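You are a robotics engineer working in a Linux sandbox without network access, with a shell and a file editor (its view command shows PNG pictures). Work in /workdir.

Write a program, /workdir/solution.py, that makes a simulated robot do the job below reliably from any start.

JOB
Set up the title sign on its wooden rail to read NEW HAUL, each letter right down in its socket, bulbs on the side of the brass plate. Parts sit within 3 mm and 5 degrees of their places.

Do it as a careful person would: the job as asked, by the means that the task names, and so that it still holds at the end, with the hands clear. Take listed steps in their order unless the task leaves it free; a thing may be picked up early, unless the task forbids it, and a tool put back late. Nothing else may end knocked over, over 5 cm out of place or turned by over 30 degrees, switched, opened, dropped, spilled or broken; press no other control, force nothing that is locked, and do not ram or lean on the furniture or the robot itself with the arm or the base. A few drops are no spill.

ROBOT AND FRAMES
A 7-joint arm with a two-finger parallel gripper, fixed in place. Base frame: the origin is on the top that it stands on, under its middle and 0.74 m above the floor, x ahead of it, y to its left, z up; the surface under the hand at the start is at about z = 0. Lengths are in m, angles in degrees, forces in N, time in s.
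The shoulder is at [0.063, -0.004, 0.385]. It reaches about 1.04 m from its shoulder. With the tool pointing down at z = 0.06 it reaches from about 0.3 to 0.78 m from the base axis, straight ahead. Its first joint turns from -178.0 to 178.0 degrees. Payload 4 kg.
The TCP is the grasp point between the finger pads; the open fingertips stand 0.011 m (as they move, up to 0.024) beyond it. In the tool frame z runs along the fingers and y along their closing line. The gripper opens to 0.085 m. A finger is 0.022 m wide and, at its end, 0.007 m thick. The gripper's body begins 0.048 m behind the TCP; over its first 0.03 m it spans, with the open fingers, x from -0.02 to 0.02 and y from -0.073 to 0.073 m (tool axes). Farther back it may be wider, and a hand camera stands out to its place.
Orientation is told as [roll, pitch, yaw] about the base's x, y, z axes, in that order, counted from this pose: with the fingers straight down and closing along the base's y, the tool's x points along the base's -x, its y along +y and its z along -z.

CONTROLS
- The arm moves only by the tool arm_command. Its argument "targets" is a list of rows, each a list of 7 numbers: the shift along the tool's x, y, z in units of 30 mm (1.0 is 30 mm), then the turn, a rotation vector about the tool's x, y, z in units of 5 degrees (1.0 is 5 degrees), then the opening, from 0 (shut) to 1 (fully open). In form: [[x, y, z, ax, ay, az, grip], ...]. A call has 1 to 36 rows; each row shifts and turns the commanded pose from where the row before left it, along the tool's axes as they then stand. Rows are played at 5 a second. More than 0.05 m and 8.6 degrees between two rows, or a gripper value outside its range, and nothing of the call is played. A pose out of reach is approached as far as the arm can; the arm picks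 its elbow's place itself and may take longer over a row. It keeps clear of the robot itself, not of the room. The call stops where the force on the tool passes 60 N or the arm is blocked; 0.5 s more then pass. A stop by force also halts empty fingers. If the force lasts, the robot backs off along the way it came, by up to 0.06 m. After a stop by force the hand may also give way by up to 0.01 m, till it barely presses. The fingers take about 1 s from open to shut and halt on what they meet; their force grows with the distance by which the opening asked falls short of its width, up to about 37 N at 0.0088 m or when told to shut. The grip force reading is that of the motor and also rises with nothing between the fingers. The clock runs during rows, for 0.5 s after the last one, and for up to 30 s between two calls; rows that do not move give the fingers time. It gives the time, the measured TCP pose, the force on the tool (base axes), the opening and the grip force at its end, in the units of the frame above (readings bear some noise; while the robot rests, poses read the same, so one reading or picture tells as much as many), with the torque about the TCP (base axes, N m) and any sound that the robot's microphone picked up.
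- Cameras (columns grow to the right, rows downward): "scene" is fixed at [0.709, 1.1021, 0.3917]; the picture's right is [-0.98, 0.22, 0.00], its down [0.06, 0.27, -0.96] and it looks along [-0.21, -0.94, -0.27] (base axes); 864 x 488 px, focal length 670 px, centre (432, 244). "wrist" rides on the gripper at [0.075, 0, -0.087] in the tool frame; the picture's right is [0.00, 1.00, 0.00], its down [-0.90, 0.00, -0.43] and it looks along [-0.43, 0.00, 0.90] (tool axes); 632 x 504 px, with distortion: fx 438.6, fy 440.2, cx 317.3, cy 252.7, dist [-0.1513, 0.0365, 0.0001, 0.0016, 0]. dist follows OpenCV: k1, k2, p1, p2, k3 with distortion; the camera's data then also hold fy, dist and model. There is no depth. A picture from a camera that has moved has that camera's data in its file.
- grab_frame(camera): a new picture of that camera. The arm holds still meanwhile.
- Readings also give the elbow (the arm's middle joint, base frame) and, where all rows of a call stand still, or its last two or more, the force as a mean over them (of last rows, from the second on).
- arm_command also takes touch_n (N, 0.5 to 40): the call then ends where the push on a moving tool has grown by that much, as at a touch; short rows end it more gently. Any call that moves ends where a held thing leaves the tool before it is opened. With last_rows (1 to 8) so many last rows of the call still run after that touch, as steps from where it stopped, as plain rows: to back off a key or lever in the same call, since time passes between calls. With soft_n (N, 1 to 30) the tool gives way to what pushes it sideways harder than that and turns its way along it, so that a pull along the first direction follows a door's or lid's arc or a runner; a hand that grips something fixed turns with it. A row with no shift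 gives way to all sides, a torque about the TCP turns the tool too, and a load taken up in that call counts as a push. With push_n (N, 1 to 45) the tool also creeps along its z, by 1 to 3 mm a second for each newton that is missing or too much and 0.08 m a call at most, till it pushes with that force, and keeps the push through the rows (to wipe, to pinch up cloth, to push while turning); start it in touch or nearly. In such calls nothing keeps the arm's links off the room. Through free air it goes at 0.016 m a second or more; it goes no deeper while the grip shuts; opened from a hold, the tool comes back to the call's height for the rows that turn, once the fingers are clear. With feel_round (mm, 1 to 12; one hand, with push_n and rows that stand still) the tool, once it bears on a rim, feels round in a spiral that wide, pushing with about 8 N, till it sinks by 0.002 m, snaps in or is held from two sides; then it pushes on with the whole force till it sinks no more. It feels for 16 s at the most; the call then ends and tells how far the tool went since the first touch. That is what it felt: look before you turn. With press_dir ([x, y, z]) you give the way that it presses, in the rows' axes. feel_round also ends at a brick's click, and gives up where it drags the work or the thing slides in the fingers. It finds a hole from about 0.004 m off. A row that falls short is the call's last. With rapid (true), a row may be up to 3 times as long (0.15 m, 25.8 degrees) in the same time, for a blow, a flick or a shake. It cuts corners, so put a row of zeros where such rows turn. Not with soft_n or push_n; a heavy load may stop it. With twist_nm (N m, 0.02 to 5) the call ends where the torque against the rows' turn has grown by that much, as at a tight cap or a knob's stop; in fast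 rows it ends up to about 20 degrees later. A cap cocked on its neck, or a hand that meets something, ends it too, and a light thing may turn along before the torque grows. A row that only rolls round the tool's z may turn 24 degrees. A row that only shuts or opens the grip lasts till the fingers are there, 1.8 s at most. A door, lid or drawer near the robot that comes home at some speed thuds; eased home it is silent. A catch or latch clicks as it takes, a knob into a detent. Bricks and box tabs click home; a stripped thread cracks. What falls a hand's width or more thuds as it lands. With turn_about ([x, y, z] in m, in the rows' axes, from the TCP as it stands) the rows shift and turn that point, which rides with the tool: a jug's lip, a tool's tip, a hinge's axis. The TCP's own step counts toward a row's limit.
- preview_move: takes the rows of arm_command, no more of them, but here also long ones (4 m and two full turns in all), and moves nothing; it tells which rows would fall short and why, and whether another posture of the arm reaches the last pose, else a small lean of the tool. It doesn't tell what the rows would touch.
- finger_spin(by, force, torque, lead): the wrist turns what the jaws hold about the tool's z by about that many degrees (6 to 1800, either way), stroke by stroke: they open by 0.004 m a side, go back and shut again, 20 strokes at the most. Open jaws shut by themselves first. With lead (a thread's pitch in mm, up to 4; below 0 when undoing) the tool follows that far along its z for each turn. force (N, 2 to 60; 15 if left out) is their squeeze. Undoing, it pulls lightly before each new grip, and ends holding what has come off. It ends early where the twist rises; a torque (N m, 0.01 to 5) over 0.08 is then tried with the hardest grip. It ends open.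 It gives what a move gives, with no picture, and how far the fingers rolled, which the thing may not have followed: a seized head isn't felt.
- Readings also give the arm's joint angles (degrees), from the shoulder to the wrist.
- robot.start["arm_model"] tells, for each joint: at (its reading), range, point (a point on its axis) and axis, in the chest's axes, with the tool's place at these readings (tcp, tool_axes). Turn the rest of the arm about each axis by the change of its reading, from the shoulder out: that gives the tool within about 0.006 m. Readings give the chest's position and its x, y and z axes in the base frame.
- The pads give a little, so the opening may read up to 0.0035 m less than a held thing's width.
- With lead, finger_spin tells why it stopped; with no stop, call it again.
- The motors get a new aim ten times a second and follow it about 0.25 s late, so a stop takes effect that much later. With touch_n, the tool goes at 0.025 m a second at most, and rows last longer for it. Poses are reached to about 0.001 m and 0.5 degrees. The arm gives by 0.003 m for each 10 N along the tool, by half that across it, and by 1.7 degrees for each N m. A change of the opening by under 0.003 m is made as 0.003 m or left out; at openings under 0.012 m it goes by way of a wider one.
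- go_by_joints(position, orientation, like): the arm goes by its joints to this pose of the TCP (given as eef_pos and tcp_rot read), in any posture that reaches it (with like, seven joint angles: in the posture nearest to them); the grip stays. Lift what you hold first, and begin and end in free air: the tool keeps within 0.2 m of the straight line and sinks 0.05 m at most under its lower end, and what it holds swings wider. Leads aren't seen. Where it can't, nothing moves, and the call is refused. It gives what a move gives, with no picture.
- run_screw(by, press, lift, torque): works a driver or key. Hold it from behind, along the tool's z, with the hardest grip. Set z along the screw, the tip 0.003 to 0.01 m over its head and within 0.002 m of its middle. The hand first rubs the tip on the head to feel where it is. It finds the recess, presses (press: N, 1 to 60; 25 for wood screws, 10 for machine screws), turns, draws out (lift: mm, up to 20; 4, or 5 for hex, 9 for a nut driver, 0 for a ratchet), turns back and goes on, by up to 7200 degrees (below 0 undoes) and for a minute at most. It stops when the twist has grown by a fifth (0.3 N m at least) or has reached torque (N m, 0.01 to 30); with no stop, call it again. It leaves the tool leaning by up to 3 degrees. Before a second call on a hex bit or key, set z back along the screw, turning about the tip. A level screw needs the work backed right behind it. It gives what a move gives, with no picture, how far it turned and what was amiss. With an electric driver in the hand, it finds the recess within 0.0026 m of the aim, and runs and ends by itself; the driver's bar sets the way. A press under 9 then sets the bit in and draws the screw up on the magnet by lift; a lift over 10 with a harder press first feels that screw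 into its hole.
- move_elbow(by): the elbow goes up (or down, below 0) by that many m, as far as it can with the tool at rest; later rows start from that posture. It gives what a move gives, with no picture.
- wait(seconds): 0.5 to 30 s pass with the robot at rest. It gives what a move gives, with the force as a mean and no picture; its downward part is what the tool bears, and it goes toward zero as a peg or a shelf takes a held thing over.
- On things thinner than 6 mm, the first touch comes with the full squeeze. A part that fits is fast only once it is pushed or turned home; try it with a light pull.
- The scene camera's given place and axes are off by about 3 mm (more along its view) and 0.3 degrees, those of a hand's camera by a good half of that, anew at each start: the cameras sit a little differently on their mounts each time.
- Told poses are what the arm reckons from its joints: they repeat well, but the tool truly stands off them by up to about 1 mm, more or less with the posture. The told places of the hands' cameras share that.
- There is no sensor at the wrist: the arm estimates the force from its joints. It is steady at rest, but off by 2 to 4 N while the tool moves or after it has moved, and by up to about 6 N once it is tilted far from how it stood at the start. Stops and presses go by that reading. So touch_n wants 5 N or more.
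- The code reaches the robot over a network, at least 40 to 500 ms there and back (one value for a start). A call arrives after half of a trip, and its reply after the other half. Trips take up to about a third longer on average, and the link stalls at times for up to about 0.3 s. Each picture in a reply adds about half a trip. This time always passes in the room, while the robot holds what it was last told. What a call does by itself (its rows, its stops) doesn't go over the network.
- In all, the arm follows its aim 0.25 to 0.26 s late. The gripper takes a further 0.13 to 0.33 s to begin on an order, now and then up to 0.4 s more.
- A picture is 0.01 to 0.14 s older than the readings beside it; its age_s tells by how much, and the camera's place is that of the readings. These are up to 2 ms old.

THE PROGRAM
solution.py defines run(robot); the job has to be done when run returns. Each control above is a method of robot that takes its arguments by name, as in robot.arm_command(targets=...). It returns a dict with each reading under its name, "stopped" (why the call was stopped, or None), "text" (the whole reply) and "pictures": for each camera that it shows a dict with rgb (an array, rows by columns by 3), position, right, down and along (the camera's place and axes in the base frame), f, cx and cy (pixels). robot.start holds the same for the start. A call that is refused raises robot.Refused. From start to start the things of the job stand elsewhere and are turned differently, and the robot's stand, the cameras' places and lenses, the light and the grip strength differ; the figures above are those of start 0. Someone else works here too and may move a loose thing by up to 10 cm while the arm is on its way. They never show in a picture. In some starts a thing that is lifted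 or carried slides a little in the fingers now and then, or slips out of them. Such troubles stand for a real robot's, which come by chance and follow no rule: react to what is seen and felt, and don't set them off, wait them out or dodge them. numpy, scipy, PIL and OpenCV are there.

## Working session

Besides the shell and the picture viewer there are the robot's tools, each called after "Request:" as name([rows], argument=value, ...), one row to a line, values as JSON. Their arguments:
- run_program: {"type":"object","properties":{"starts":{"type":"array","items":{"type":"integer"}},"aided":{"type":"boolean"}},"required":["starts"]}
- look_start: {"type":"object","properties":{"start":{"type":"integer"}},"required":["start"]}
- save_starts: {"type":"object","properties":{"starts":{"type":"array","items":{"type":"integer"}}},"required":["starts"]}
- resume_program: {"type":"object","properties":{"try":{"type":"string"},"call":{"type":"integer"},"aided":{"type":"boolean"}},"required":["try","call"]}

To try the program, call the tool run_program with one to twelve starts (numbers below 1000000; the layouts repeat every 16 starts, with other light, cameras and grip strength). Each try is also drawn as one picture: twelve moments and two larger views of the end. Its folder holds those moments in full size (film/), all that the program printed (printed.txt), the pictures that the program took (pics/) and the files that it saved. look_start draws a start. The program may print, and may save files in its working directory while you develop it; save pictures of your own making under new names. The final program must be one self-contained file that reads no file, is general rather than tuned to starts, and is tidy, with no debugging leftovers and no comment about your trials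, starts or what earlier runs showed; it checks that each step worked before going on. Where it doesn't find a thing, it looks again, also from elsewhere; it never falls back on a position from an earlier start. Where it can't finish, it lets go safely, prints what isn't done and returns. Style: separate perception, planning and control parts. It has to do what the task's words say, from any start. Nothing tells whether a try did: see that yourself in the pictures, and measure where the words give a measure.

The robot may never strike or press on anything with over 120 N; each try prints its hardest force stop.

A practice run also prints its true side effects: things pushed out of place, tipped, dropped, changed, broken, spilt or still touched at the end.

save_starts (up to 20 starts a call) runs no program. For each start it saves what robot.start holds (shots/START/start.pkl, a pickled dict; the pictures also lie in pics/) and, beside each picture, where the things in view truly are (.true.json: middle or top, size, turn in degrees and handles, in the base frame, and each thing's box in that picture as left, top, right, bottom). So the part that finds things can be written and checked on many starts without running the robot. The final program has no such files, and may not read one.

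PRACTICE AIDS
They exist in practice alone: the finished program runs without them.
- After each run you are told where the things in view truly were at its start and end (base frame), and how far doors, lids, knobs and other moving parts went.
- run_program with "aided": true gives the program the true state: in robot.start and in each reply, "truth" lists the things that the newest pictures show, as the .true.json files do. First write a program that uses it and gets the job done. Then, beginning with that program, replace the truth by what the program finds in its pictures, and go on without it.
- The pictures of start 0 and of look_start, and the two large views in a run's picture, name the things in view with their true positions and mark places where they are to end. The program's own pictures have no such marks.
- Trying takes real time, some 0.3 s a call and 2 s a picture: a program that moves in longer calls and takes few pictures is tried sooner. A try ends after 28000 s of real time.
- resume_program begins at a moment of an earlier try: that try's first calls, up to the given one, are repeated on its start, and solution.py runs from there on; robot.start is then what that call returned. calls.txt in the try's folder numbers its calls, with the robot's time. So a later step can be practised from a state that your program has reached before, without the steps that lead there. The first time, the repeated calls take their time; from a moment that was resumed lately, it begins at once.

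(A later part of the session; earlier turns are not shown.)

View /workdir/v/a.png

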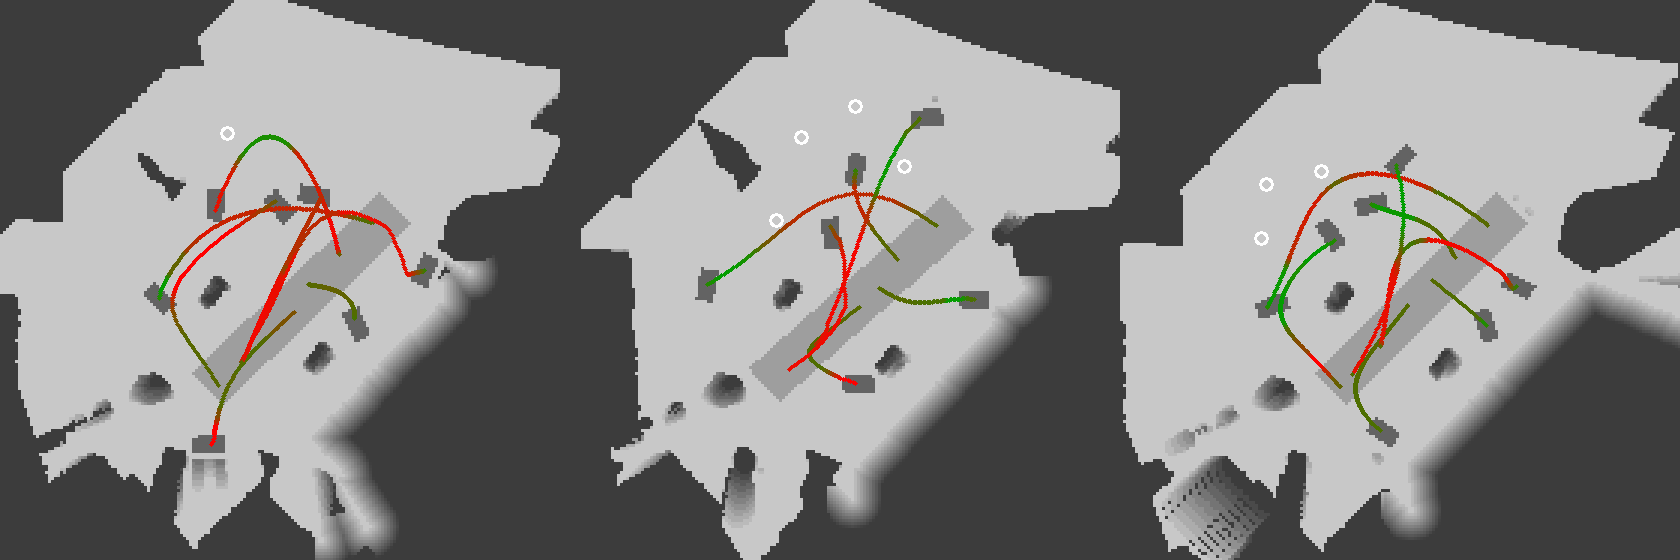

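```bash
cd /workdir && ls && wc -l src/* && cat dev/build.sh && cat src/e_planning.py
```

```text
dev
pics
runs
shots
solution.py
src
start0
v
  137 src/a_geometry.py
  109 src/b_models.py
  284 src/c_perception.py
  472 src/d_parts.py
  403 src/e_planning.py
  142 src/f_control.py
  330 src/g_job.py
 1877 total
#!/bin/bash
cd /workdir; cat src/*.py "$@" > solution.py; python -c "import solution" && wc -l solution.py


# ======================================================================================
# Planning: what the arm can reach and where the hand has room
# ======================================================================================

DOWN = turn(x=180)
SHOULDER = np.array([0.06, 0.0, 0.385])
UPPER_ARM, FOREARM, WRIST_TO_TCP = 0.4208, 0.3143, 0.3095
LEAST_SPAN, MOST_SPAN = 0.275, 0.718
SAFE_HEIGHT = 0.34


def excess(value, free, worst):
    """0 up to free, rising to 1 at worst."""
    return np.square(np.maximum((value - free) / (worst - free), 0))


def arm_shape(tools):
    """Wrist and elbow, counted from the shoulder, for tool poses with the elbow up."""
    wrist = tools[..., :3, 3] - WRIST_TO_TCP * tools[..., :3, 2] - SHOULDER
    span, along = np.linalg.norm(wrist, axis=-1, keepdims=True), unit(wrist)
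    out = (UPPER_ARM ** 2 - FOREARM ** 2 + span ** 2) / (2 * span)
    up = np.sqrt(np.maximum(UPPER_ARM ** 2 - out ** 2, 0))
    return wrist, out * along + up * unit((0, 0, 1) - along * along[..., 2:])


def strain(tools):
    """How awkward tool poses are for the arm; infinite where it can't take them."""
    wrist, elbow = arm_shape(tools)
    span, forearm, fingers = np.linalg.norm(wrist, axis=-1), unit(wrist - elbow), tools[..., :3, 2]
    aside = unit(np.cross((0, 0, 1), wrist))
    bend = np.degrees(np.arccos((forearm * fingers).sum(-1).clip(-1, 1)))
    lean = np.degrees(np.arccos((-fingers[..., 2]).clip(-1, 1)))
    twist = np.degrees(np.abs(np.arctan2((fingers * aside).sum(-1), (fingers * np.cross(aside, forearm)).sum(-1))))
    cost = (excess(span, 0.69, MOST_SPAN) + excess(span, 0.33, LEAST_SPAN) + excess(bend, 98, 113)
            + excess(bend, 30, 12) + excess(twist, 40, 80) + excess(lean, 50, 63))
    possible = (span > LEAST_SPAN) & (span < MOST_SPAN) & (bend < 113) & (twist < 100) & (lean < 69)
    return np.where(possible, cost, np.inf)


def within_reach(tool):
    """The pose, drawn in or pushed out as far as the arm's span requires."""
    wrist = arm_shape(tool)[0]
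    least, most = np.sqrt(np.maximum(np.square([LEAST_SPAN + MM, MOST_SPAN - MM]) - wrist[2] ** 2, 0))
    radius = np.hypot(*wrist[:2])
    return shift(*unit(wrist[:2]) * (np.clip(radius, least, most) - radius)) @ tool


def crowding(bench, points, without=None):
    """How near points of the hand come to other things; infinite where they would touch."""
    gaps, room = bench.gaps(points, without).min(1), bench.clutter.room(points).min()
    if points[:, 2].min() < 1.5 * MM or np.any(gaps < 0.5 * MM) or room < -10 * MM:
        return np.inf
    return excess(gaps, 8 * MM, 0).sum() + excess(room, 18 * MM, 0)


def cheapest(floors, surcharge):
    """The index and the sum with the least floors[index] + surcharge(index); surcharges are 0 or more."""
    best = None, np.inf
    for index in np.argsort(floors):
        if floors[index] >= best[1]:
            break
        best = min(best, (index, floors[index] + surcharge(index)), key=lambda entry: entry[1])
    return best


# ======================================================================================
# Planning: ways through the air and places to look from
# ======================================================================================

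def to_polar(tool):
    """Azimuth, radius, height, the hand's spin and its lean, as the arm's joints see them."""
    reach, fingers = tool[:3, 3] - SHOULDER, tool[:3, 2]
    azimuth = heading(reach)
    lean = unit(np.cross((0, 0, -1), fingers)) * np.degrees(np.arccos(np.clip(-fingers[2], -1, 1)))
    spin = heading((turn(*-lean) @ tool)[:3, 0]) - azimuth
    return np.array([azimuth, np.hypot(*reach[:2]), tool[2, 3], wrap(spin), *carry(turn(z=-azimuth), lean)[:2]])


def from_polar(azimuth, radius, height, spin, *lean):
    return shift(*SHOULDER[:2]) @ turn(z=azimuth) @ shift(radius, 0, height) @ turn(*lean) @ turn(z=spin) @ DOWN


class Airspace:
    """Where the hand and its load can pass with a margin, and what a letter would meet if it fell."""
    MARGIN, RAMP = 25 * MM, 30 * MM
    SCATTER = np.concatenate([circle(radius) for radius in (0.25, 0.5, 0.75, 1.0)])

    def __init__(self, bench):
        self.grid, tops = bench.clutter.grid, np.float32(bench.tops())
        disc = cv2.getStructuringElement(cv2.MORPH_ELLIPSE, (2 * round(self.MARGIN / self.grid.cell) + 1,) * 2)
        self.floor = np.minimum(cv2.dilate(tops, disc) + self.MARGIN, SAFE_HEIGHT)
        clutter = cv2.dilate(np.uint8(bench.clutter.heights() > 15 * MM), disc)
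        self.harm = np.maximum(clutter, 0.1 * (self.floor > self.MARGIN + 15 * MM))

    def shortfall(self, tools, shape):
        """By how much each tool pose must be lifted for a shape in the tool frame to pass there."""
        points = shape @ np.swapaxes(tools[:, :3, :3], 1, 2) + tools[:, None, :3, 3]
        return (self.grid.read(self.floor, points) - points[..., 2]).max(1)

    def hazard(self, points):
        """How likely a letter that falls from each point is to hit the clutter, leave the table or jam."""
        reach = np.maximum(1.1 * points[:, 2] - 25 * MM, 30 * MM)
        return self.grid.read(self.harm, points[:, None] + reach[:, None, None] * self.SCATTER).mean(1) * reach / 0.04

    def exposure(self, route):
        """The hazard along a route, weighted by the time that the load spends on each part of it."""
        rows = [max(np.divide(apart(a, b), (30 * MM, 6))) + apart(a, b)[0] / 0.1 for a, b in zip(route, route[1:])]
        points = np.array(route)[:, :3, 3]
        return (self.hazard((points[1:] + points[:-1]) / 2) + 0.1) @ rows

    def lifted(self, steps, shape):
        """The poses of polar steps, lifted where a shape needs it, with ramps before and after."""
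        steps, numbers = steps.copy(), np.arange(len(steps))
        for _ in range(2):
            route = np.array([within_reach(from_polar(*step)) for step in steps])
            needed = np.maximum(steps[:, 2], ndimage.maximum_filter1d(steps[:, 2] + self.shortfall(route, shape), 3))
            steps[:, 2] = np.max(needed - self.RAMP * np.abs(numbers - numbers[:, None]), axis=1)
        return [within_reach(from_polar(*step)) for step in steps]


def plan_route(bench, start, wrist_angle, goal, shape, loaded):
    """Poses from above the start to above the goal, on which a shape in the tool frame clears everything.

    The empty hand goes straight, save round the robot's base. A load is carried as low as it can be,
    on the way where a fall would do the least harm.
    """
    air, first, last = Airspace(bench), to_polar(start), to_polar(goal)
    first[3] = wrist_angle + wrap(first[3] - wrist_angle)
    count = 3 + int(np.max(np.abs(last - first) / (3, 0.03, 0.03, 6, 6, 6)))
    steps = np.linspace(first, last, max(count, 14) if loaded and count > 5 else count)
    swing = np.radians(steps[:, 0] - steps[:, 0].mean()).clip(-1.3, 1.3)
    steps[:, 1] = np.maximum(steps[:, 1] * np.cos(swing[0]) / np.cos(swing), np.minimum(steps[:, 1], 0.4))
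    if not loaded:
        steps[:, 2] = np.maximum(steps[:, 2], 0.1)
        return air.lifted(steps, shape)
    steps[1:-1, 2] = 0.0
    way = np.array([np.radians(last[0] - first[0]) * steps[:, 1].mean(), last[1] - first[1]])
    aside = np.r_[unit(way)[::-1] * (np.degrees(1 / steps[:, 1].mean()), -1), 0, 0, 0, 0]
    swells = [np.sin(np.pi * np.linspace(0, 1, len(steps)) ** skew) for skew in (1, 0.7, 1.5)]
    bends = [np.outer(swell * size, aside) for swell in swells for size in np.linspace(-0.14, 0.14, 15)]
    routes = [air.lifted(steps + bend, shape) for bend in (bends if count > 5 else [0])]
    return min(routes, key=lambda route: air.exposure([start, *route, goal]))


def viewpoint(point, bearing, distance, slant):
    """The tool pose from which the hand's camera faces a point."""
    axes = turn(z=bearing) @ turn(y=slant - Hand.CAMERA_SLANT) @ DOWN
    eye = point + carry(turn(z=bearing) @ turn(y=slant), (0, 0, distance))
    return within_reach(shift(*eye - carry(axes, Hand.CAMERA)) @ axes)


def survey_poses(centre, wrist_angle):
    """Three high viewpoints round a point, the nearest for the wrist first."""
    bearings = heading(centre - SHOULDER) + np.array([125, 0, -125]) * np.copysign(1, wrist_angle)
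    return [viewpoint(np.r_[centre[:2], 0.035], bearing, 0.5, 22) for bearing in bearings]


def close_poses(bench, point, bearings, shape, slant=35):
    """Near viewpoints at the given bearings; steeper or farther off where there is no room."""
    poses = []
    for bearing in bearings:
        choices = [viewpoint(point, bearing, distance, slant * part) for distance in (0.32, 0.38, 0.45) for part in (1, 0.7, 0.4)]
        poses += [pose for pose in choices if strain(pose) < 2 and bench.clutter.room(carry(pose, shape)).min() > 25 * MM][:1]
    return poses


# ======================================================================================
# Planning: grasps and where to take a letter
# ======================================================================================

@dataclass
class Grasp:
    """Tool poses in the letter's frame: as the jaws begin to shut, and once they have squared the letter."""
    approach: np.ndarray
    hold: np.ndarray
    width: float
    opening: float
    cost: float


@lru_cache(maxsize=None)
def grasps_of(letter):
    """Pinches by the two faces and, for a letter that has fallen, by the foot or by top and bottom."""
    grasps = []

    def add(anchor, tilt, spins, backs, width, gaps, cost, rolls=(0,)):
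        for spin, back, gap, roll in itertools.product(spins, backs, gaps, rolls):
            hold = shift(*anchor) @ tilt @ DOWN @ turn(z=spin) @ shift(z=-back * MM)
            extra = 0.005 * (back - backs[0]) ** 2 + 0.1 * abs(roll)
            grasps.append(Grasp(hold @ turn(x=roll), hold, width, width + gap * MM, cost + extra))

    for (rank, (x, z)), pitch in itertools.product(enumerate(letter.grips), np.r_[-30:30:5, 30:330:15]):
        add((x, 0, z), turn(y=pitch), (0, 180), (0, 7, 14), letter.THICKNESS, (22, 13), 0.1 * rank,
            (0, -5, 5, -10, 10, -14, 14) if abs(pitch) <= 30 else (0,))
    for tilt in range(-180, 180, 9):
        add((0, 0, 12 * MM), turn(x=tilt), (-90, 90), (15, 17, 19, 21), letter.FOOT_LENGTH, (20, 13, 8), 0.5)
    for x, pitch in itertools.product((-12 * MM, 12 * MM), range(45, 316, 15)):
        add((x, 0, 12 * MM), turn(y=pitch), (0, 180), (11, 16, 21), letter.FOOT_WIDTH, (18, 10), 0.6)
    for tilt in range(0, 360, 15):
        add((letter.grips[0][0], 0, 36 * MM), turn(z=tilt) @ turn(x=90), (0, 180), (7, 11), letter.HEIGHT, (11,), 1.5)
    return grasps


@lru_cache(maxsize=None)
def hand_shape(opening):
    return Hand(min(opening, Hand.FULL_OPENING)).surface


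def release_opening(width):
    return min(width + 12 * MM, Hand.FULL_OPENING)


def parking_poses(bench, letter, near, attitudes):
    """Poses for a letter on open table within easy reach, well off the table's edge and not far from a point."""
    spots = np.array([from_polar(azimuth, radius, 5 * MM, 0)[:3, 3]
                      for azimuth in range(-120, 121, 3) for radius in np.arange(0.39, 0.64, 0.025)])
    rims = spots[:, None] + np.r_[circle(25 * MM), circle(50 * MM)]
    cost = excess(bench.room(rims, letter).min(1), 35 * MM, 15 * MM) + np.linalg.norm(spots - near, axis=1)
    cost += Airspace(bench).hazard(spots + (0, 0, 0.17))
    chosen = []
    for spot in spots[np.argsort(cost)][np.sort(cost) < cost.min() + 0.7]:
        if len(chosen) < 6 and all(np.linalg.norm(spot - other) > 0.08 for other in chosen):
            chosen.append(spot)
    return [resting(letter, spot, turn(z=yaw) @ attitude) for spot in chosen for yaw in range(0, 360, 30) for attitude in attitudes]


def raisable(bench, letter, poses):
    """Those poses of a lying letter from which the hand can well stand it up."""
    grasps = [grasp for grasp in grasps_of(letter) if abs(grasp.hold[2, 2] + np.cos(np.pi / 4)) < 0.05
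              and carry(grasp.hold, hand_shape(grasp.width))[:, 2].min() > 1.5 * MM]
    holds = np.array([grasp.hold for grasp in grasps])

    def cost(pose):
        strains = strain(pose @ holds)
        return cheapest(np.where(strains < 0.4, strains, np.inf), lambda index: crowding(
            bench, carry(pose @ holds[index], hand_shape(grasps[index].opening)), letter))[1]

    return [pose for pose in poses if cost(pose) < 0.4]


def goal_sets(bench, letter, near):
    """Where to take a letter, in order of progress: its socket, upright on the table, or lying in the open."""
    yield [bench.seat(letter)]
    yield parking_poses(bench, letter, near, FACES_DOWN[:1])
    yield raisable(bench, letter, parking_poses(bench, letter, near, FACES_DOWN[1:5]))


def putting_strain(goals, holds, seating):
    """The strain of each hold at each goal. A socket wants a steep hand with its camera over the free sockets."""
    cost = strain(np.array(goals)[None] @ holds[:, None]) + 0.4 * excess(holds[:, None, 2, 2], -1, -0.955).clip(0, 1)
    if seating:
        pitch = np.degrees(np.arccos(np.clip(-holds[:, 2, 2], -1, 1)))
        cost += np.where(pitch < 36, excess(pitch, 0, 24) + 2.5 * (holds[:, 0, 0] < 0), np.inf)[:, None]
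    return cost


def best_goal(bench, letter, goals, strains, hold, width):
    shape = hand_shape(release_opening(width))
    return cheapest(strains, lambda index: crowding(bench, carry(goals[index] @ hold, shape), letter))


@dataclass
class Transfer:
    grasp: Grasp = None
    goal: np.ndarray = None
    cost: float = np.inf
    seating: bool = False


def best_transfer(bench, letter, goals, seating, shunned):
    """The cheapest grasp that fits both where the letter is and at one of the goals."""
    pose, grasps = bench.poses[letter], grasps_of(letter)
    picks = pose @ np.array([grasp.approach for grasp in grasps])
    picking = strain(picks) + [grasp.cost for grasp in grasps]
    for tool in shunned:
        picking += 1.5 * np.exp(-(np.square(picks - tool)[:, :3] / (0.3, 0.3, 0.3, 2e-4)).sum((1, 2)))
    usable = np.flatnonzero(np.isfinite(picking))
    if not len(usable) or not goals:
        return Transfer()
    putting = putting_strain(goals, np.array([grasps[index].hold for index in usable]), seating)
    chosen = {}

    def surcharge(row):
        grasp, tool = grasps[usable[row]], picks[usable[row]]
        cost = crowding(bench, carry(tool, hand_shape(grasp.opening)))
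        if cost == np.inf or carry(tool, hand_shape(grasp.width))[:, 2].min() < 1.5 * MM:
            return np.inf
        chosen[row], at_goal = best_goal(bench, letter, goals, putting[row], grasp.hold, grasp.width)
        return cost + at_goal - putting[row].min()

    row, cost = cheapest(picking[usable] + putting.min(1), surcharge)
    return Transfer() if row is None else Transfer(grasps[usable[row]], goals[chosen[row]], cost, seating)


def is_tight(bench, letter, grasp):
    """Whether the hand would all but touch something else as it takes a letter."""
    return crowding(bench, carry(bench.poses[letter] @ grasp.approach, hand_shape(grasp.opening)), letter) > 0.5


def plan_transfer(bench, letter, shunned):
    """Straight to the socket, or by way of the open table where no good grasp fits at both ends."""
    detour = 1.5
    sets = goal_sets(bench, letter, bench.poses[letter][:3, 3])
    seats = next(sets)
    direct = best_transfer(bench, letter, seats, True, shunned)
    if direct.cost < detour + 1:
        return direct
    parking = best_transfer(bench, letter, next(sets), False, shunned)
    if not is_upright(bench.poses[letter]) and parking.cost > detour:
        laying = best_transfer(bench, letter, next(sets), False, shunned)
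        if laying.cost + 0.8 < min(direct.cost, parking.cost):
            return laying
    if parking.grasp is None or direct.grasp is None:
        return parking if parking.grasp else direct
    later = replace(bench, poses={**bench.poses, letter: parking.goal})
    onward = best_transfer(later, letter, seats, True, ())
    return direct if direct.cost < parking.cost + detour + onward.cost else parking


def plan_put(bench, letter, tool, hold, width, seating):
    """Where a letter can go as it is held. Gives the goal and whether that is the socket, or None.

    On the table it may be let go a few mm short, should the fingertips touch down first.
    """
    for rank, goals in enumerate(goal_sets(bench, letter, tool[:3, 3])):
        if goals and (rank or seating):
            ends = shift(z=5 * MM if rank else 0) @ np.array(goals)
            index, _ = best_goal(bench, letter, ends, putting_strain(ends, hold[None], not rank)[0], hold, width)
            if index is not None:
                return goals[index], not rank
    return None


def plan_drag(bench, letter):
    """How to draw a fallen letter into the open with the shut fingertips on its foot.

    Gives the tool's pose in the letter's frame and the shift along the table, or None.
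    """
    pose, foot = bench.poses[letter], letter.foot
    face, centre = np.argmax(foot.normals @ pose[2, :3]), foot.corners.mean(0)
    spot = carry(pose, centre + foot.normals[face] * (foot.levels[face] - foot.normals[face] @ centre))
    outline = carry(pose, letter.corners) + (0, 0, 8 * MM)
    about = np.r_[outline[::3], spot + circle(30 * MM), spot + circle(55 * MM)]
    moves = np.concatenate([np.zeros((1, 3))] + [circle(length, 15) for length in np.arange(0.02, 0.13, 0.02)])
    cramp = (excess(bench.room(about + moves[:, None], letter).clip(0, None), 35 * MM, 0).mean(1)
             + 0.2 * excess(np.abs(np.linalg.norm((spot + moves)[:, :2], axis=1) - 0.52), 0.15, 0.3))
    ways = np.linspace(0, 1, 9)[:, None, None] * moves
    least = bench.room(outline + ways[:, :, None], letter).min(2)
    grazing = excess(least.min(0), min(least[0, 0], 5 * MM), min(least[0, 0], 0) - 4 * MM)
    merit = np.where((grazing < 1) & (cramp < cramp[0] - 0.02), cramp + 0.2 * grazing + 0.5 * np.linalg.norm(moves, axis=1), np.inf)
    presses = np.array([shift(*spot) @ lean @ turn(z=spin) @ DOWN @ shift(z=-Hand(0).tip) for spin in range(0, 360, 30)
                        for lean in [np.eye(4)] + [turn(*axis) for size in (12, 25, 40) for axis in circle(size, 60)]])
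    for index in np.argsort(merit)[:min(8, np.isfinite(merit).sum())]:
        floors = strain(presses) + strain(shift(*moves[index]) @ presses) + 4 * (1 + presses[:, 2, 2])
        best, cost = cheapest(floors, lambda each: crowding(
            bench, (carry(presses[each], hand_shape(0)) + ways[::2, index, None]).reshape(-1, 3), letter))
        if cost < 3:
            return inverse(pose) @ presses[best], moves[index]
    return None


class Entry:
    """A way into a socket that forgives a millimetre or two, as letter poses counted from the seat.

    The letter is tilted so that one corner of its foot goes in first, well inside the walls. That
    corner is slid into the socket's corner, and the letter is set upright there.
    """
    ROLL, PITCH, DEPTH = 10.0, 5.0, 3.2 * MM

    def __init__(self, end, side, inset, overshoot):
        signs = np.array([end, side])
        corner = signs * (Letter.FOOT_LENGTH, Letter.FOOT_WIDTH) / 2
        walls = np.array([RAIL.SOCKET_LENGTH, RAIL.SOCKET_WIDTH]) / 2
        angles = np.array([self.PITCH, self.ROLL])

        def corner_at(gap, depth, tilt):
            gaps = gap + self.DEPTH * np.tan(np.radians(angles * tilt))
            return (shift(*signs * (walls - gaps), RAIL.SOCKET_DEPTH - depth) @ turn(x=-side * self.ROLL * tilt)
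                    @ turn(y=end * self.PITCH * tilt) @ shift(*-corner))

        self.low, self.inside = corner_at(inset, -10 * MM, 1), corner_at(inset, self.DEPTH, 1)
        self.righting = [corner_at(-overshoot, self.DEPTH, tilt) for tilt in (1, 1, 0.75, 0.5, 0.25, 0)]
        self.centred = shift(z=RAIL.SOCKET_DEPTH - self.DEPTH - MM)


def plan_entry(bench, letter, hold, attempt):
    """The entry by the corner that suits the arm best; each new attempt allows for more error."""
    entries = [Entry(end, side, (2 + 0.7 * attempt) * MM, (0.6 + 0.7 * attempt) * MM) for end in (1, -1) for side in (-1, 1)]
    tools = np.array([bench.seat(letter) @ entry.inside @ hold for entry in entries])
    floors = np.minimum(strain(tools), 9) + (0, 0.1, 0.6, 0.7)
    shape = hand_shape(letter.THICKNESS)
    return entries[cheapest(floors, lambda index: min(crowding(bench, carry(tools[index], shape), letter), 20))[0]]


def plan_standoff(bench, tool, shape):
    """The lowest place over or beside a tool pose at a socket that can be reached without a close look."""
    along = bench.poses[RAIL][:3, 0]
    tools = np.array([shift(*along * x * MM) @ tool for x in (0, 32, 40, -32, -40)])
    lifts = Airspace(bench).shortfall(tools, shape).clip(0, None)
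    best = np.argmax(lifts < lifts.min() + 12 * MM)
    return shift(z=lifts[best]) @ tools[best]
```

```bash
cd /workdir && cat src/f_control.py src/g_job.py
```

```text
# ======================================================================================
# Control
# ======================================================================================

ROW_UNITS = np.array([0.03, 0.03, 0.03, 5, 5, 5])
BRISK, STEADY, SLOW, GENTLE = (45 * MM, 8.0), (30 * MM, 6.0), (8 * MM, 3.0), (2 * MM, 1.5)


class Trouble(Exception):
    """A step didn't go as planned, so what is known of the table may no longer hold."""


class DeadEnd(Trouble):
    """Every way of doing a step has been tried."""


def tool_pose(reading):
    pose = shift(*reading["eef_pos"])
    pose[:3, :3] = Rotation.from_euler("xyz", reading["tcp_rot"], degrees=True).as_matrix() @ np.diag([-1.0, 1.0, -1.0])
    return pose


def in_steps(start, poses, pace):
    """The poses, with more between them so that no step exceeds the pace (m and degrees a row)."""
    steps = []
    for pose in poses:
        whole = offset(start, pose)
        count = max(1, int(np.ceil(max(np.divide(apart(start, pose), pace)))))
        steps += [nudge(start, whole * (number + 1) / count) for number in range(count)]
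        start = pose
    return steps


class Arm:
    """The robot's controls in terms of tool poses. A move that fails raises Trouble.

    Rows count from the commanded pose, which isn't told; aim is the running estimate of it.
    """

    def __init__(self, robot):
        self.robot, self.reading = robot, robot.start
        self.aim, self.grip, self.held_width = self.tool, min(1.0, self.opening / Hand.FULL_OPENING), None

    @property
    def tool(self):
        return tool_pose(self.reading)

    @property
    def opening(self):
        return self.reading["gripper_width"]

    @property
    def wrist_angle(self):
        return self.reading["joint angles"][-1]

    @property
    def holding(self):
        return self.held_width is not None

    def _call(self, control, **arguments):
        try:
            self.reading = control(**arguments)
        except self.robot.Refused as refusal:
            raise Trouble(f"a move was refused ({refusal})") from None
        if self.reading["stopped"]:
            self.aim = self.tool
        if self.holding and self.opening < self.held_width - 6 * MM:
            self.release()
            raise Trouble("it slipped out of the fingers")

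    def follow(self, poses, pace, touch=None):
        """Moves through the poses. With touch (N), a push that large ends the move; tells whether one did."""
        poses = in_steps(self.aim, poses, pace)
        options = {"touch_n": touch} if touch else {}
        for first in range(0, len(poses), 32):
            steps = [self.aim] + in_steps(self.aim, poses[first:first + 32], BRISK)[:36]
            rows = [[*map(float, offset(a, b) / ROW_UNITS), self.grip] for a, b in zip(steps, steps[1:])]
            self._call(self.robot.arm_command, targets=rows, **options)
            if self.reading["stopped"]:
                if touch:
                    return True
                raise Trouble(self.reading["stopped"])
            if not self.is_at(steps[-1], 25 * MM, 8):
                self.aim = self.tool
                raise Trouble("the arm fell short of a pose")
            self.aim = nudge(steps[-1], offset(steps[-1], self.tool) / 2)
        return False

    def is_at(self, pose, distance, angle):
        return max(np.divide(apart(self.tool, pose), (distance, angle))) <= 1

    def move(self, pose, pace=STEADY):
        """Moves straight to a pose through free air, and makes up for what the arm falls short by."""
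        for _ in range(3):
            self.follow([pose], pace)
            if self.is_at(pose, 1.5 * MM, 0.8):
                return

    def rise(self, height, pace=STEADY):
        self.follow([within_reach(shift(z=height) @ self.tool)], pace)

    def travel(self, route, goal):
        """Goes up to a route, along it and down to the goal."""
        pace = STEADY if self.holding else BRISK
        if route[0][2, 3] > self.tool[2, 3] + 5 * MM:
            self.follow(route[:1], pace)
        sag = (arm_shape(self.tool)[1] + SHOULDER - self.reading["elbow"])[2]
        if sag > 0.06:
            self._call(self.robot.move_elbow, by=float(sag))
            self.aim = self.tool
        self.follow(route, pace)
        if not self.is_at(goal, 1.5 * MM, 0.8):
            self.move(goal, pace)

    def open(self, width):
        self.grip, self.held_width = float(min(1.0, width / Hand.FULL_OPENING)), None
        self._wait_for_fingers()

    def release(self):
        self.open(release_opening(self.held_width))

    def shut(self, width):
        """Shuts the jaws on a thing of the given width."""
        before, self.grip = self.opening, 0.0
        self._wait_for_fingers()
        if abs(self.opening - width + MM) > 4 * MM:
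            found = self.opening
            self.open(before)
            raise Trouble(f"the jaws shut to {found / MM:.0f} mm, not to {width / MM:.0f} mm")
        self.held_width = width

    def _wait_for_fingers(self):
        self._call(self.robot.arm_command, targets=[[0, 0, 0, 0, 0, 0, self.grip]] * 3)

    def look(self):
        self._call(self.robot.wait, seconds=0.5)
        return View(self.robot.grab_frame(camera="wrist")["pictures"]["wrist"], self.tool, self.opening)

    def look_from_afar(self):
        return View(self.robot.grab_frame(camera="scene")["pictures"]["scene"])


# ======================================================================================
# The job
# ======================================================================================

@dataclass
class Load:
    """The letter in the fingers; hold is the tool's pose in the letter's frame."""
    letter: Letter
    hold: np.ndarray
    seating: bool
    measured: bool = False
    seen: bool = False
    entries: int = 0


class Job:
    ROUNDS, TRIES, DEAD_ENDS, ENTRIES, DRAGS = 4, 12, 2, 4, 5

    def __init__(self, robot):
        self.arm = Arm(robot)
        self.overview = [View(robot.start["pictures"]["scene"]),
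                         View(robot.start["pictures"]["wrist"], self.arm.tool, self.arm.opening)]
        self.bench = Bench(Clutter(self.arm.tool[:3, 3]))
        self.stale, self.unsure, self._load = True, set(), None
        self.shunned, self.alarms, self.drags = [], [], dict.fromkeys(WORD, 0)

    @property
    def load(self):
        return self._load if self.arm.holding else None

    # ---- moving and looking ----

    def shape(self):
        """Points on the hand and on what it holds, in the tool frame."""
        points = hand_shape(round(self.arm.opening, 3))
        return np.r_[points, carry(inverse(self.load.hold), self.load.letter.surface)] if self.load else points

    def go(self, goal):
        goal = within_reach(goal)
        route = plan_route(self.bench, self.arm.tool, self.arm.wrist_angle, goal, self.shape(), self.arm.holding)
        self.arm.travel(route, goal)

    def look(self):
        """Takes a picture, measures in it what the fingers hold, and learns from it where the table is bare."""
        view, load = self.arm.look(), self.load
        if load:
            sighting = find_held(load.letter, view, view.tool @ inverse(load.hold), load.measured, self.bench.parts())
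            load.seen = sighting.good
            if load.seen:
                load.hold, load.measured = inverse(sighting.pose) @ view.tool, True
            view.hide(carry(view.tool @ inverse(load.hold), load.letter.pieces))
        self.bench.clutter.carve(view)
        return view

    def look_from(self, poses):
        views = []
        for pose in poses:
            self.go(pose)
            views.append(self.look())
        return views

    def look_round(self, point, bearings=(125, 0, -125)):
        bearings = heading(point - SHOULDER) + np.array(bearings) * np.copysign(1, self.arm.wrist_angle)
        return self.look_from(close_poses(self.bench, point, bearings, self.shape()))

    # ---- finding the rail and the letters ----

    def likely_centres(self):
        """Points to survey the table round, the likeliest first."""
        poses = list(self.bench.poses.values())
        if not poses:
            poses = [pose for pose in [find_rail(self.overview, self.arm.tool[:3, 3])] if pose is not None]
        if not poses:
            sightings = (find_standing(letter, self.overview[:1]) for letter in WORD)
            poses = [sighting.pose for sighting in sightings if sighting]
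        if poses:
            yield np.median([pose[:3, 3] for pose in poses], axis=0)
        for azimuth in heading(self.arm.tool[:3, 3]) + np.array([0, -40, 40, -80, 80]):
            yield carry(turn(z=np.clip(azimuth, -110, 110)), (0.45, 0, 0))

    def survey(self):
        """Finds the rail, the letters and the clutter anew."""
        seated = list(filter(self.bench.is_seated, WORD))
        for centre in self.likely_centres():
            views = self.look_from(survey_poses(centre, self.arm.wrist_angle))
            standing = {letter: find_standing(letter, views) for letter in WORD if letter not in seated}
            screens = [(letter, sighting.pose) for letter, sighting in standing.items() if sighting]
            screens += [(letter, self.bench.poses[letter]) for letter in seated]
            rail = find_rail(views, centre, screens, self.bench.poses.get(RAIL))
            if rail is not None:
                break
        else:
            raise DeadEnd("the rail is not to be seen")
        self.overview, self.bench, self.stale = views, Bench(Clutter(rail[:3, 3])), False
        for view in views:
            self.bench.clutter.carve(view)
        self.bench.note(RAIL, levelled(rail))
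        for letter in seated:
            self.bench.note(letter, self.bench.seat(letter))
        for letter, sighting in standing.items():
            if sighting and RAIL.hull[0].distance(carry(inverse(rail), sighting.pose[:3, 3])) > 5 * MM:
                self.record(letter, sighting, rail)

    def record(self, letter, sighting, rail):
        """Notes where a letter is, and whether its front was told from its back beyond doubt."""
        seated = is_down(rail @ letter.seat, sighting.pose)
        self.bench.note(letter, self.bench.seat(letter) if seated else grounded(letter, sighting.pose))
        (self.unsure.discard if sighting.lead > 6 else self.unsure.add)(letter)

    def search(self, letter):
        """Looks closely for a letter: where it was seen, wherever its colour shows, and all round the rail."""
        rail = self.bench.poses[RAIL]
        points = [carry(self.bench.poses[letter], letter.MIDDLE)] if letter in self.bench.poses else []
        spots = colour_spots(letter, self.overview + [self.arm.look_from_afar()], [0.015, 0.045])
        points += [spot for spot in spots if np.linalg.norm(spot - rail[:3, 3]) < 0.55][:3]
        points += [carry(rail, (x, y, 0.02)) for y in (-0.2, 0.15) for x in (-0.3, 0, 0.3)]
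        for point in points:
            views, screens = self.look_round(point), self.bench.parts(letter)
            sighting = find_anyhow(letter, self.bench.seat(letter), views, screens) if len(views) > 1 else None
            if sighting:
                rail, _ = refit_rail(rail, views, self.bench.parts(RAIL), 2)
                self.record(letter, sighting, rail)
                self.unsure.discard(letter)
                return
        raise DeadEnd("it is not to be seen")

    def inspect(self):
        """Looks at the sign from the front, and notes each letter that doesn't sit as it should."""
        rail = self.bench.poses[RAIL]
        front = heading(-rail[:3, 1])
        views = self.look_from([pose for x, aside in ((-0.11, 15), (0, 0), (0.11, -15))
                                for pose in close_poses(self.bench, carry(rail, (x, 0, 0.05)), [front + aside], self.shape(), 50)])
        rail, support = refit_rail(rail, views, self.bench.parts(RAIL), 6)
        if support < 0.5:
            raise Trouble("the rail is no longer where it was")
        self.bench.note_rail(rail)
        for letter in filter(self.bench.is_seated, WORD):
            sighting = find_at_socket(letter, rail @ letter.seat, views, self.bench.parts(letter))
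            self.unsure.add(letter)
            if sighting:
                self.record(letter, sighting, rail)

    def check_surroundings(self, view, point):
        """Raises Trouble if something new shows near a point, unless two surveys have left it unexplained."""
        alarms = sum(np.linalg.norm(point - other) < 0.03 for other in self.alarms)
        if alarms < 2 and self.bench.clutter.strangers(view, self.bench.parts(), point, 0.13):
            self.alarms.append(point)
            raise Trouble("something nearby has moved")

    # ---- handling a letter ----

    def take(self, letter):
        """Picks a letter up; one that has fallen into a tight place is first drawn out of it."""
        transfer, pose = plan_transfer(self.bench, letter, self.shunned), self.bench.poses[letter]
        tight = transfer.grasp is None or is_tight(self.bench, letter, transfer.grasp)
        drag = plan_drag(self.bench, letter) if tight and not is_upright(pose) and self.drags[letter] < self.DRAGS else None
        if drag:
            self.drag(letter, *drag)
        elif transfer.grasp:
            self.pick(letter, transfer.grasp, transfer.seating)
        else:
            raise Trouble("the hand has no room to take it")

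    def close_in(self, letter, approach, opening):
        """Brings the hand near a pose given in a letter's frame, looking twice on the way. Gives that pose."""
        self.go(self.bench.poses[letter] @ approach @ shift(z=-0.1))
        self.arm.open(opening)
        for back in (0.05, 0.045):
            view = self.look()
            sighting = track_letter(letter, self.bench.poses[letter], view, self.bench.parts(letter))
            if not sighting.good:
                raise Trouble("it is not where it was")
            self.bench.note(letter, grounded(letter, sighting.pose))
            self.check_surroundings(view, sighting.pose[:3, 3])
            self.arm.move(within_reach(self.bench.poses[letter] @ approach @ shift(z=-back)))
        return self.bench.poses[letter] @ approach

    def drag(self, letter, press, move):
        self.drags[letter] += 1
        target = self.close_in(letter, press, 0)
        if self.arm.follow([shift(z=10 * MM) @ target], SLOW, touch=9):
            raise Trouble("the fingers met something on their way down")
        if not self.arm.follow([shift(z=-12 * MM) @ target], GENTLE, touch=6):
            raise Trouble("the fingertips found no hold on it")
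        pressed = shift(z=-2.5 * MM) @ self.arm.tool
        self.unsure.add(letter)
        self.arm.follow([pressed, shift(*move) @ pressed], SLOW)
        self.bench.note(letter, shift(*move) @ self.bench.poses[letter])
        self.arm.rise(0.06, SLOW)

    def pick(self, letter, grasp, seating):
        self.shunned.append(self.bench.poses[letter] @ grasp.approach)
        if self.arm.follow([self.close_in(letter, grasp.approach, grasp.opening)], SLOW, touch=9):
            raise Trouble("the fingers met something on their way down")
        self.arm.shut(grasp.width)
        hold = inverse(self.bench.poses.pop(letter)) @ self.arm.tool @ inverse(grasp.approach) @ grasp.hold
        self._load = Load(letter, hold, seating)
        self.arm.rise(0.04, SLOW)
        self.look()
        self.shunned.pop()

    def put(self):
        """Takes the held letter to its socket, or else sets it down on the open table."""
        load = self.load
        plan = plan_put(self.bench, load.letter, self.arm.tool, load.hold, self.arm.held_width, load.seating and not self.stale)
        if plan is None:
            raise Trouble("there is no room to set it down")
        goal, seating = plan
        if seating:
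            self.insert()
        else:
            self.park(goal)

    def park(self, goal):
        load, planned = self.load, self.load.hold
        self.go(shift(z=0.035) @ goal @ planned)
        if self.bench.clutter.strangers(self.look(), self.bench.parts(), goal[:3, 3], 0.08):
            self.bench.clutter.block(goal[:3, 3], 0.06)
            return
        if apart(planned, load.hold)[1] > 10:
            return
        self.arm.move(shift(z=0.02) @ goal @ load.hold, SLOW)
        self.arm.follow([shift(z=-6 * MM) @ goal @ load.hold], GENTLE, touch=6)
        if not is_upright(goal):
            self.unsure.add(load.letter)
        self.let_go(goal)

    def let_go(self, pose):
        self.bench.note(self.load.letter, pose)
        self.arm.release()
        self.arm.rise(0.06, SLOW)

    def aim(self):
        """Measures the rail and the held letter in one picture. Gives the seat as that picture has it."""
        view = self.look()
        rail, support = refit_rail(self.bench.poses[RAIL], [view], self.bench.parts(RAIL), 6)
        if support < 0.5:
            raise Trouble("the rail is no longer where it was")
        self.bench.note_rail(rail)
        return rail @ self.load.letter.seat

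    def insert(self):
        """One attempt at the socket. The letter stays in the fingers unless it went in."""
        load, planned, arm = self.load, self.load.hold, self.arm
        entry = plan_entry(self.bench, load.letter, planned, load.entries)
        self.go(plan_standoff(self.bench, self.bench.seat(load.letter) @ entry.low @ planned, self.shape()))
        for _ in range(2):
            seat = self.aim()
            load.seating = load.seen
            if not load.seen or apart(planned, load.hold)[1] > 10:
                return
            if arm.follow([seat @ entry.low @ load.hold], SLOW, touch=9):
                raise Trouble("it met something on its way to the socket")
        load.entries += 1
        if not arm.follow([seat @ entry.inside @ load.hold], GENTLE, touch=9):
            arm.follow([seat @ pose @ load.hold for pose in (*entry.righting, entry.centred)], GENTLE)
            arm.follow([seat @ shift(z=-5 * MM) @ load.hold], GENTLE, touch=10)
            self.look()
        if is_down(seat, arm.tool @ inverse(load.hold)):
            self.let_go(self.bench.seat(load.letter))
            return
        print(f"{load.letter.name}: it caught on the socket's rim")
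        arm.rise(0.03, SLOW)
        if load.entries == self.ENTRIES:
            raise DeadEnd("it won't go into its socket")

    # ---- the whole sign ----

    def is_set(self, letter):
        return self.bench.is_seated(letter) and letter not in self.unsure

    def set_letter(self, letter):
        """Works on a letter till it is set. After any trouble the hand is emptied and the table surveyed anew."""
        troubled, dead_ends = False, 0
        for _ in range(self.TRIES):
            try:
                if not self.load:
                    if self.stale:
                        self.survey()
                    if troubled or letter in self.unsure or letter not in self.bench.poses:
                        self.search(letter)
                        troubled = False
                    if not self.is_set(letter):
                        self.take(letter)
                if self.load:
                    self.put()
            except Trouble as trouble:
                print(f"{letter.name}: {trouble}")
                self.stale = troubled = True
                dead_ends += isinstance(trouble, DeadEnd)
            if (self.is_set(letter) and not troubled) or dead_ends == self.DEAD_ENDS:
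                return

    def missing(self):
        return [letter.name for letter in WORD if not self.is_set(letter)]

    def set_up_sign(self):
        for _ in range(self.ROUNDS):
            for letter in WORD:
                self.set_letter(letter)
            if RAIL not in self.bench.poses:
                return
            try:
                self.inspect()
            except Trouble as trouble:
                print(trouble)
                self.stale = True
            if not self.stale and not self.missing():
                return

    def withdraw(self):
        """Sets down what is still held, on the open table if that can be done, and takes the hand clear."""
        with suppress(Trouble):
            if self.load:
                self.load.seating = False
                self.put()
        with suppress(Trouble):
            if self.load:
                self.arm.follow([shift(z=-self.arm.tool[2, 3]) @ self.arm.tool], SLOW, touch=6)
                self.arm.release()
            self.arm.rise(max(0.02, 0.25 - self.arm.tool[2, 3]))


def run(robot):
    job = Job(robot)
    job.set_up_sign()
    job.withdraw()
    print("Not done: " + " ".join(job.missing()) if job.missing() else "The sign reads NEW HAUL.")
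```

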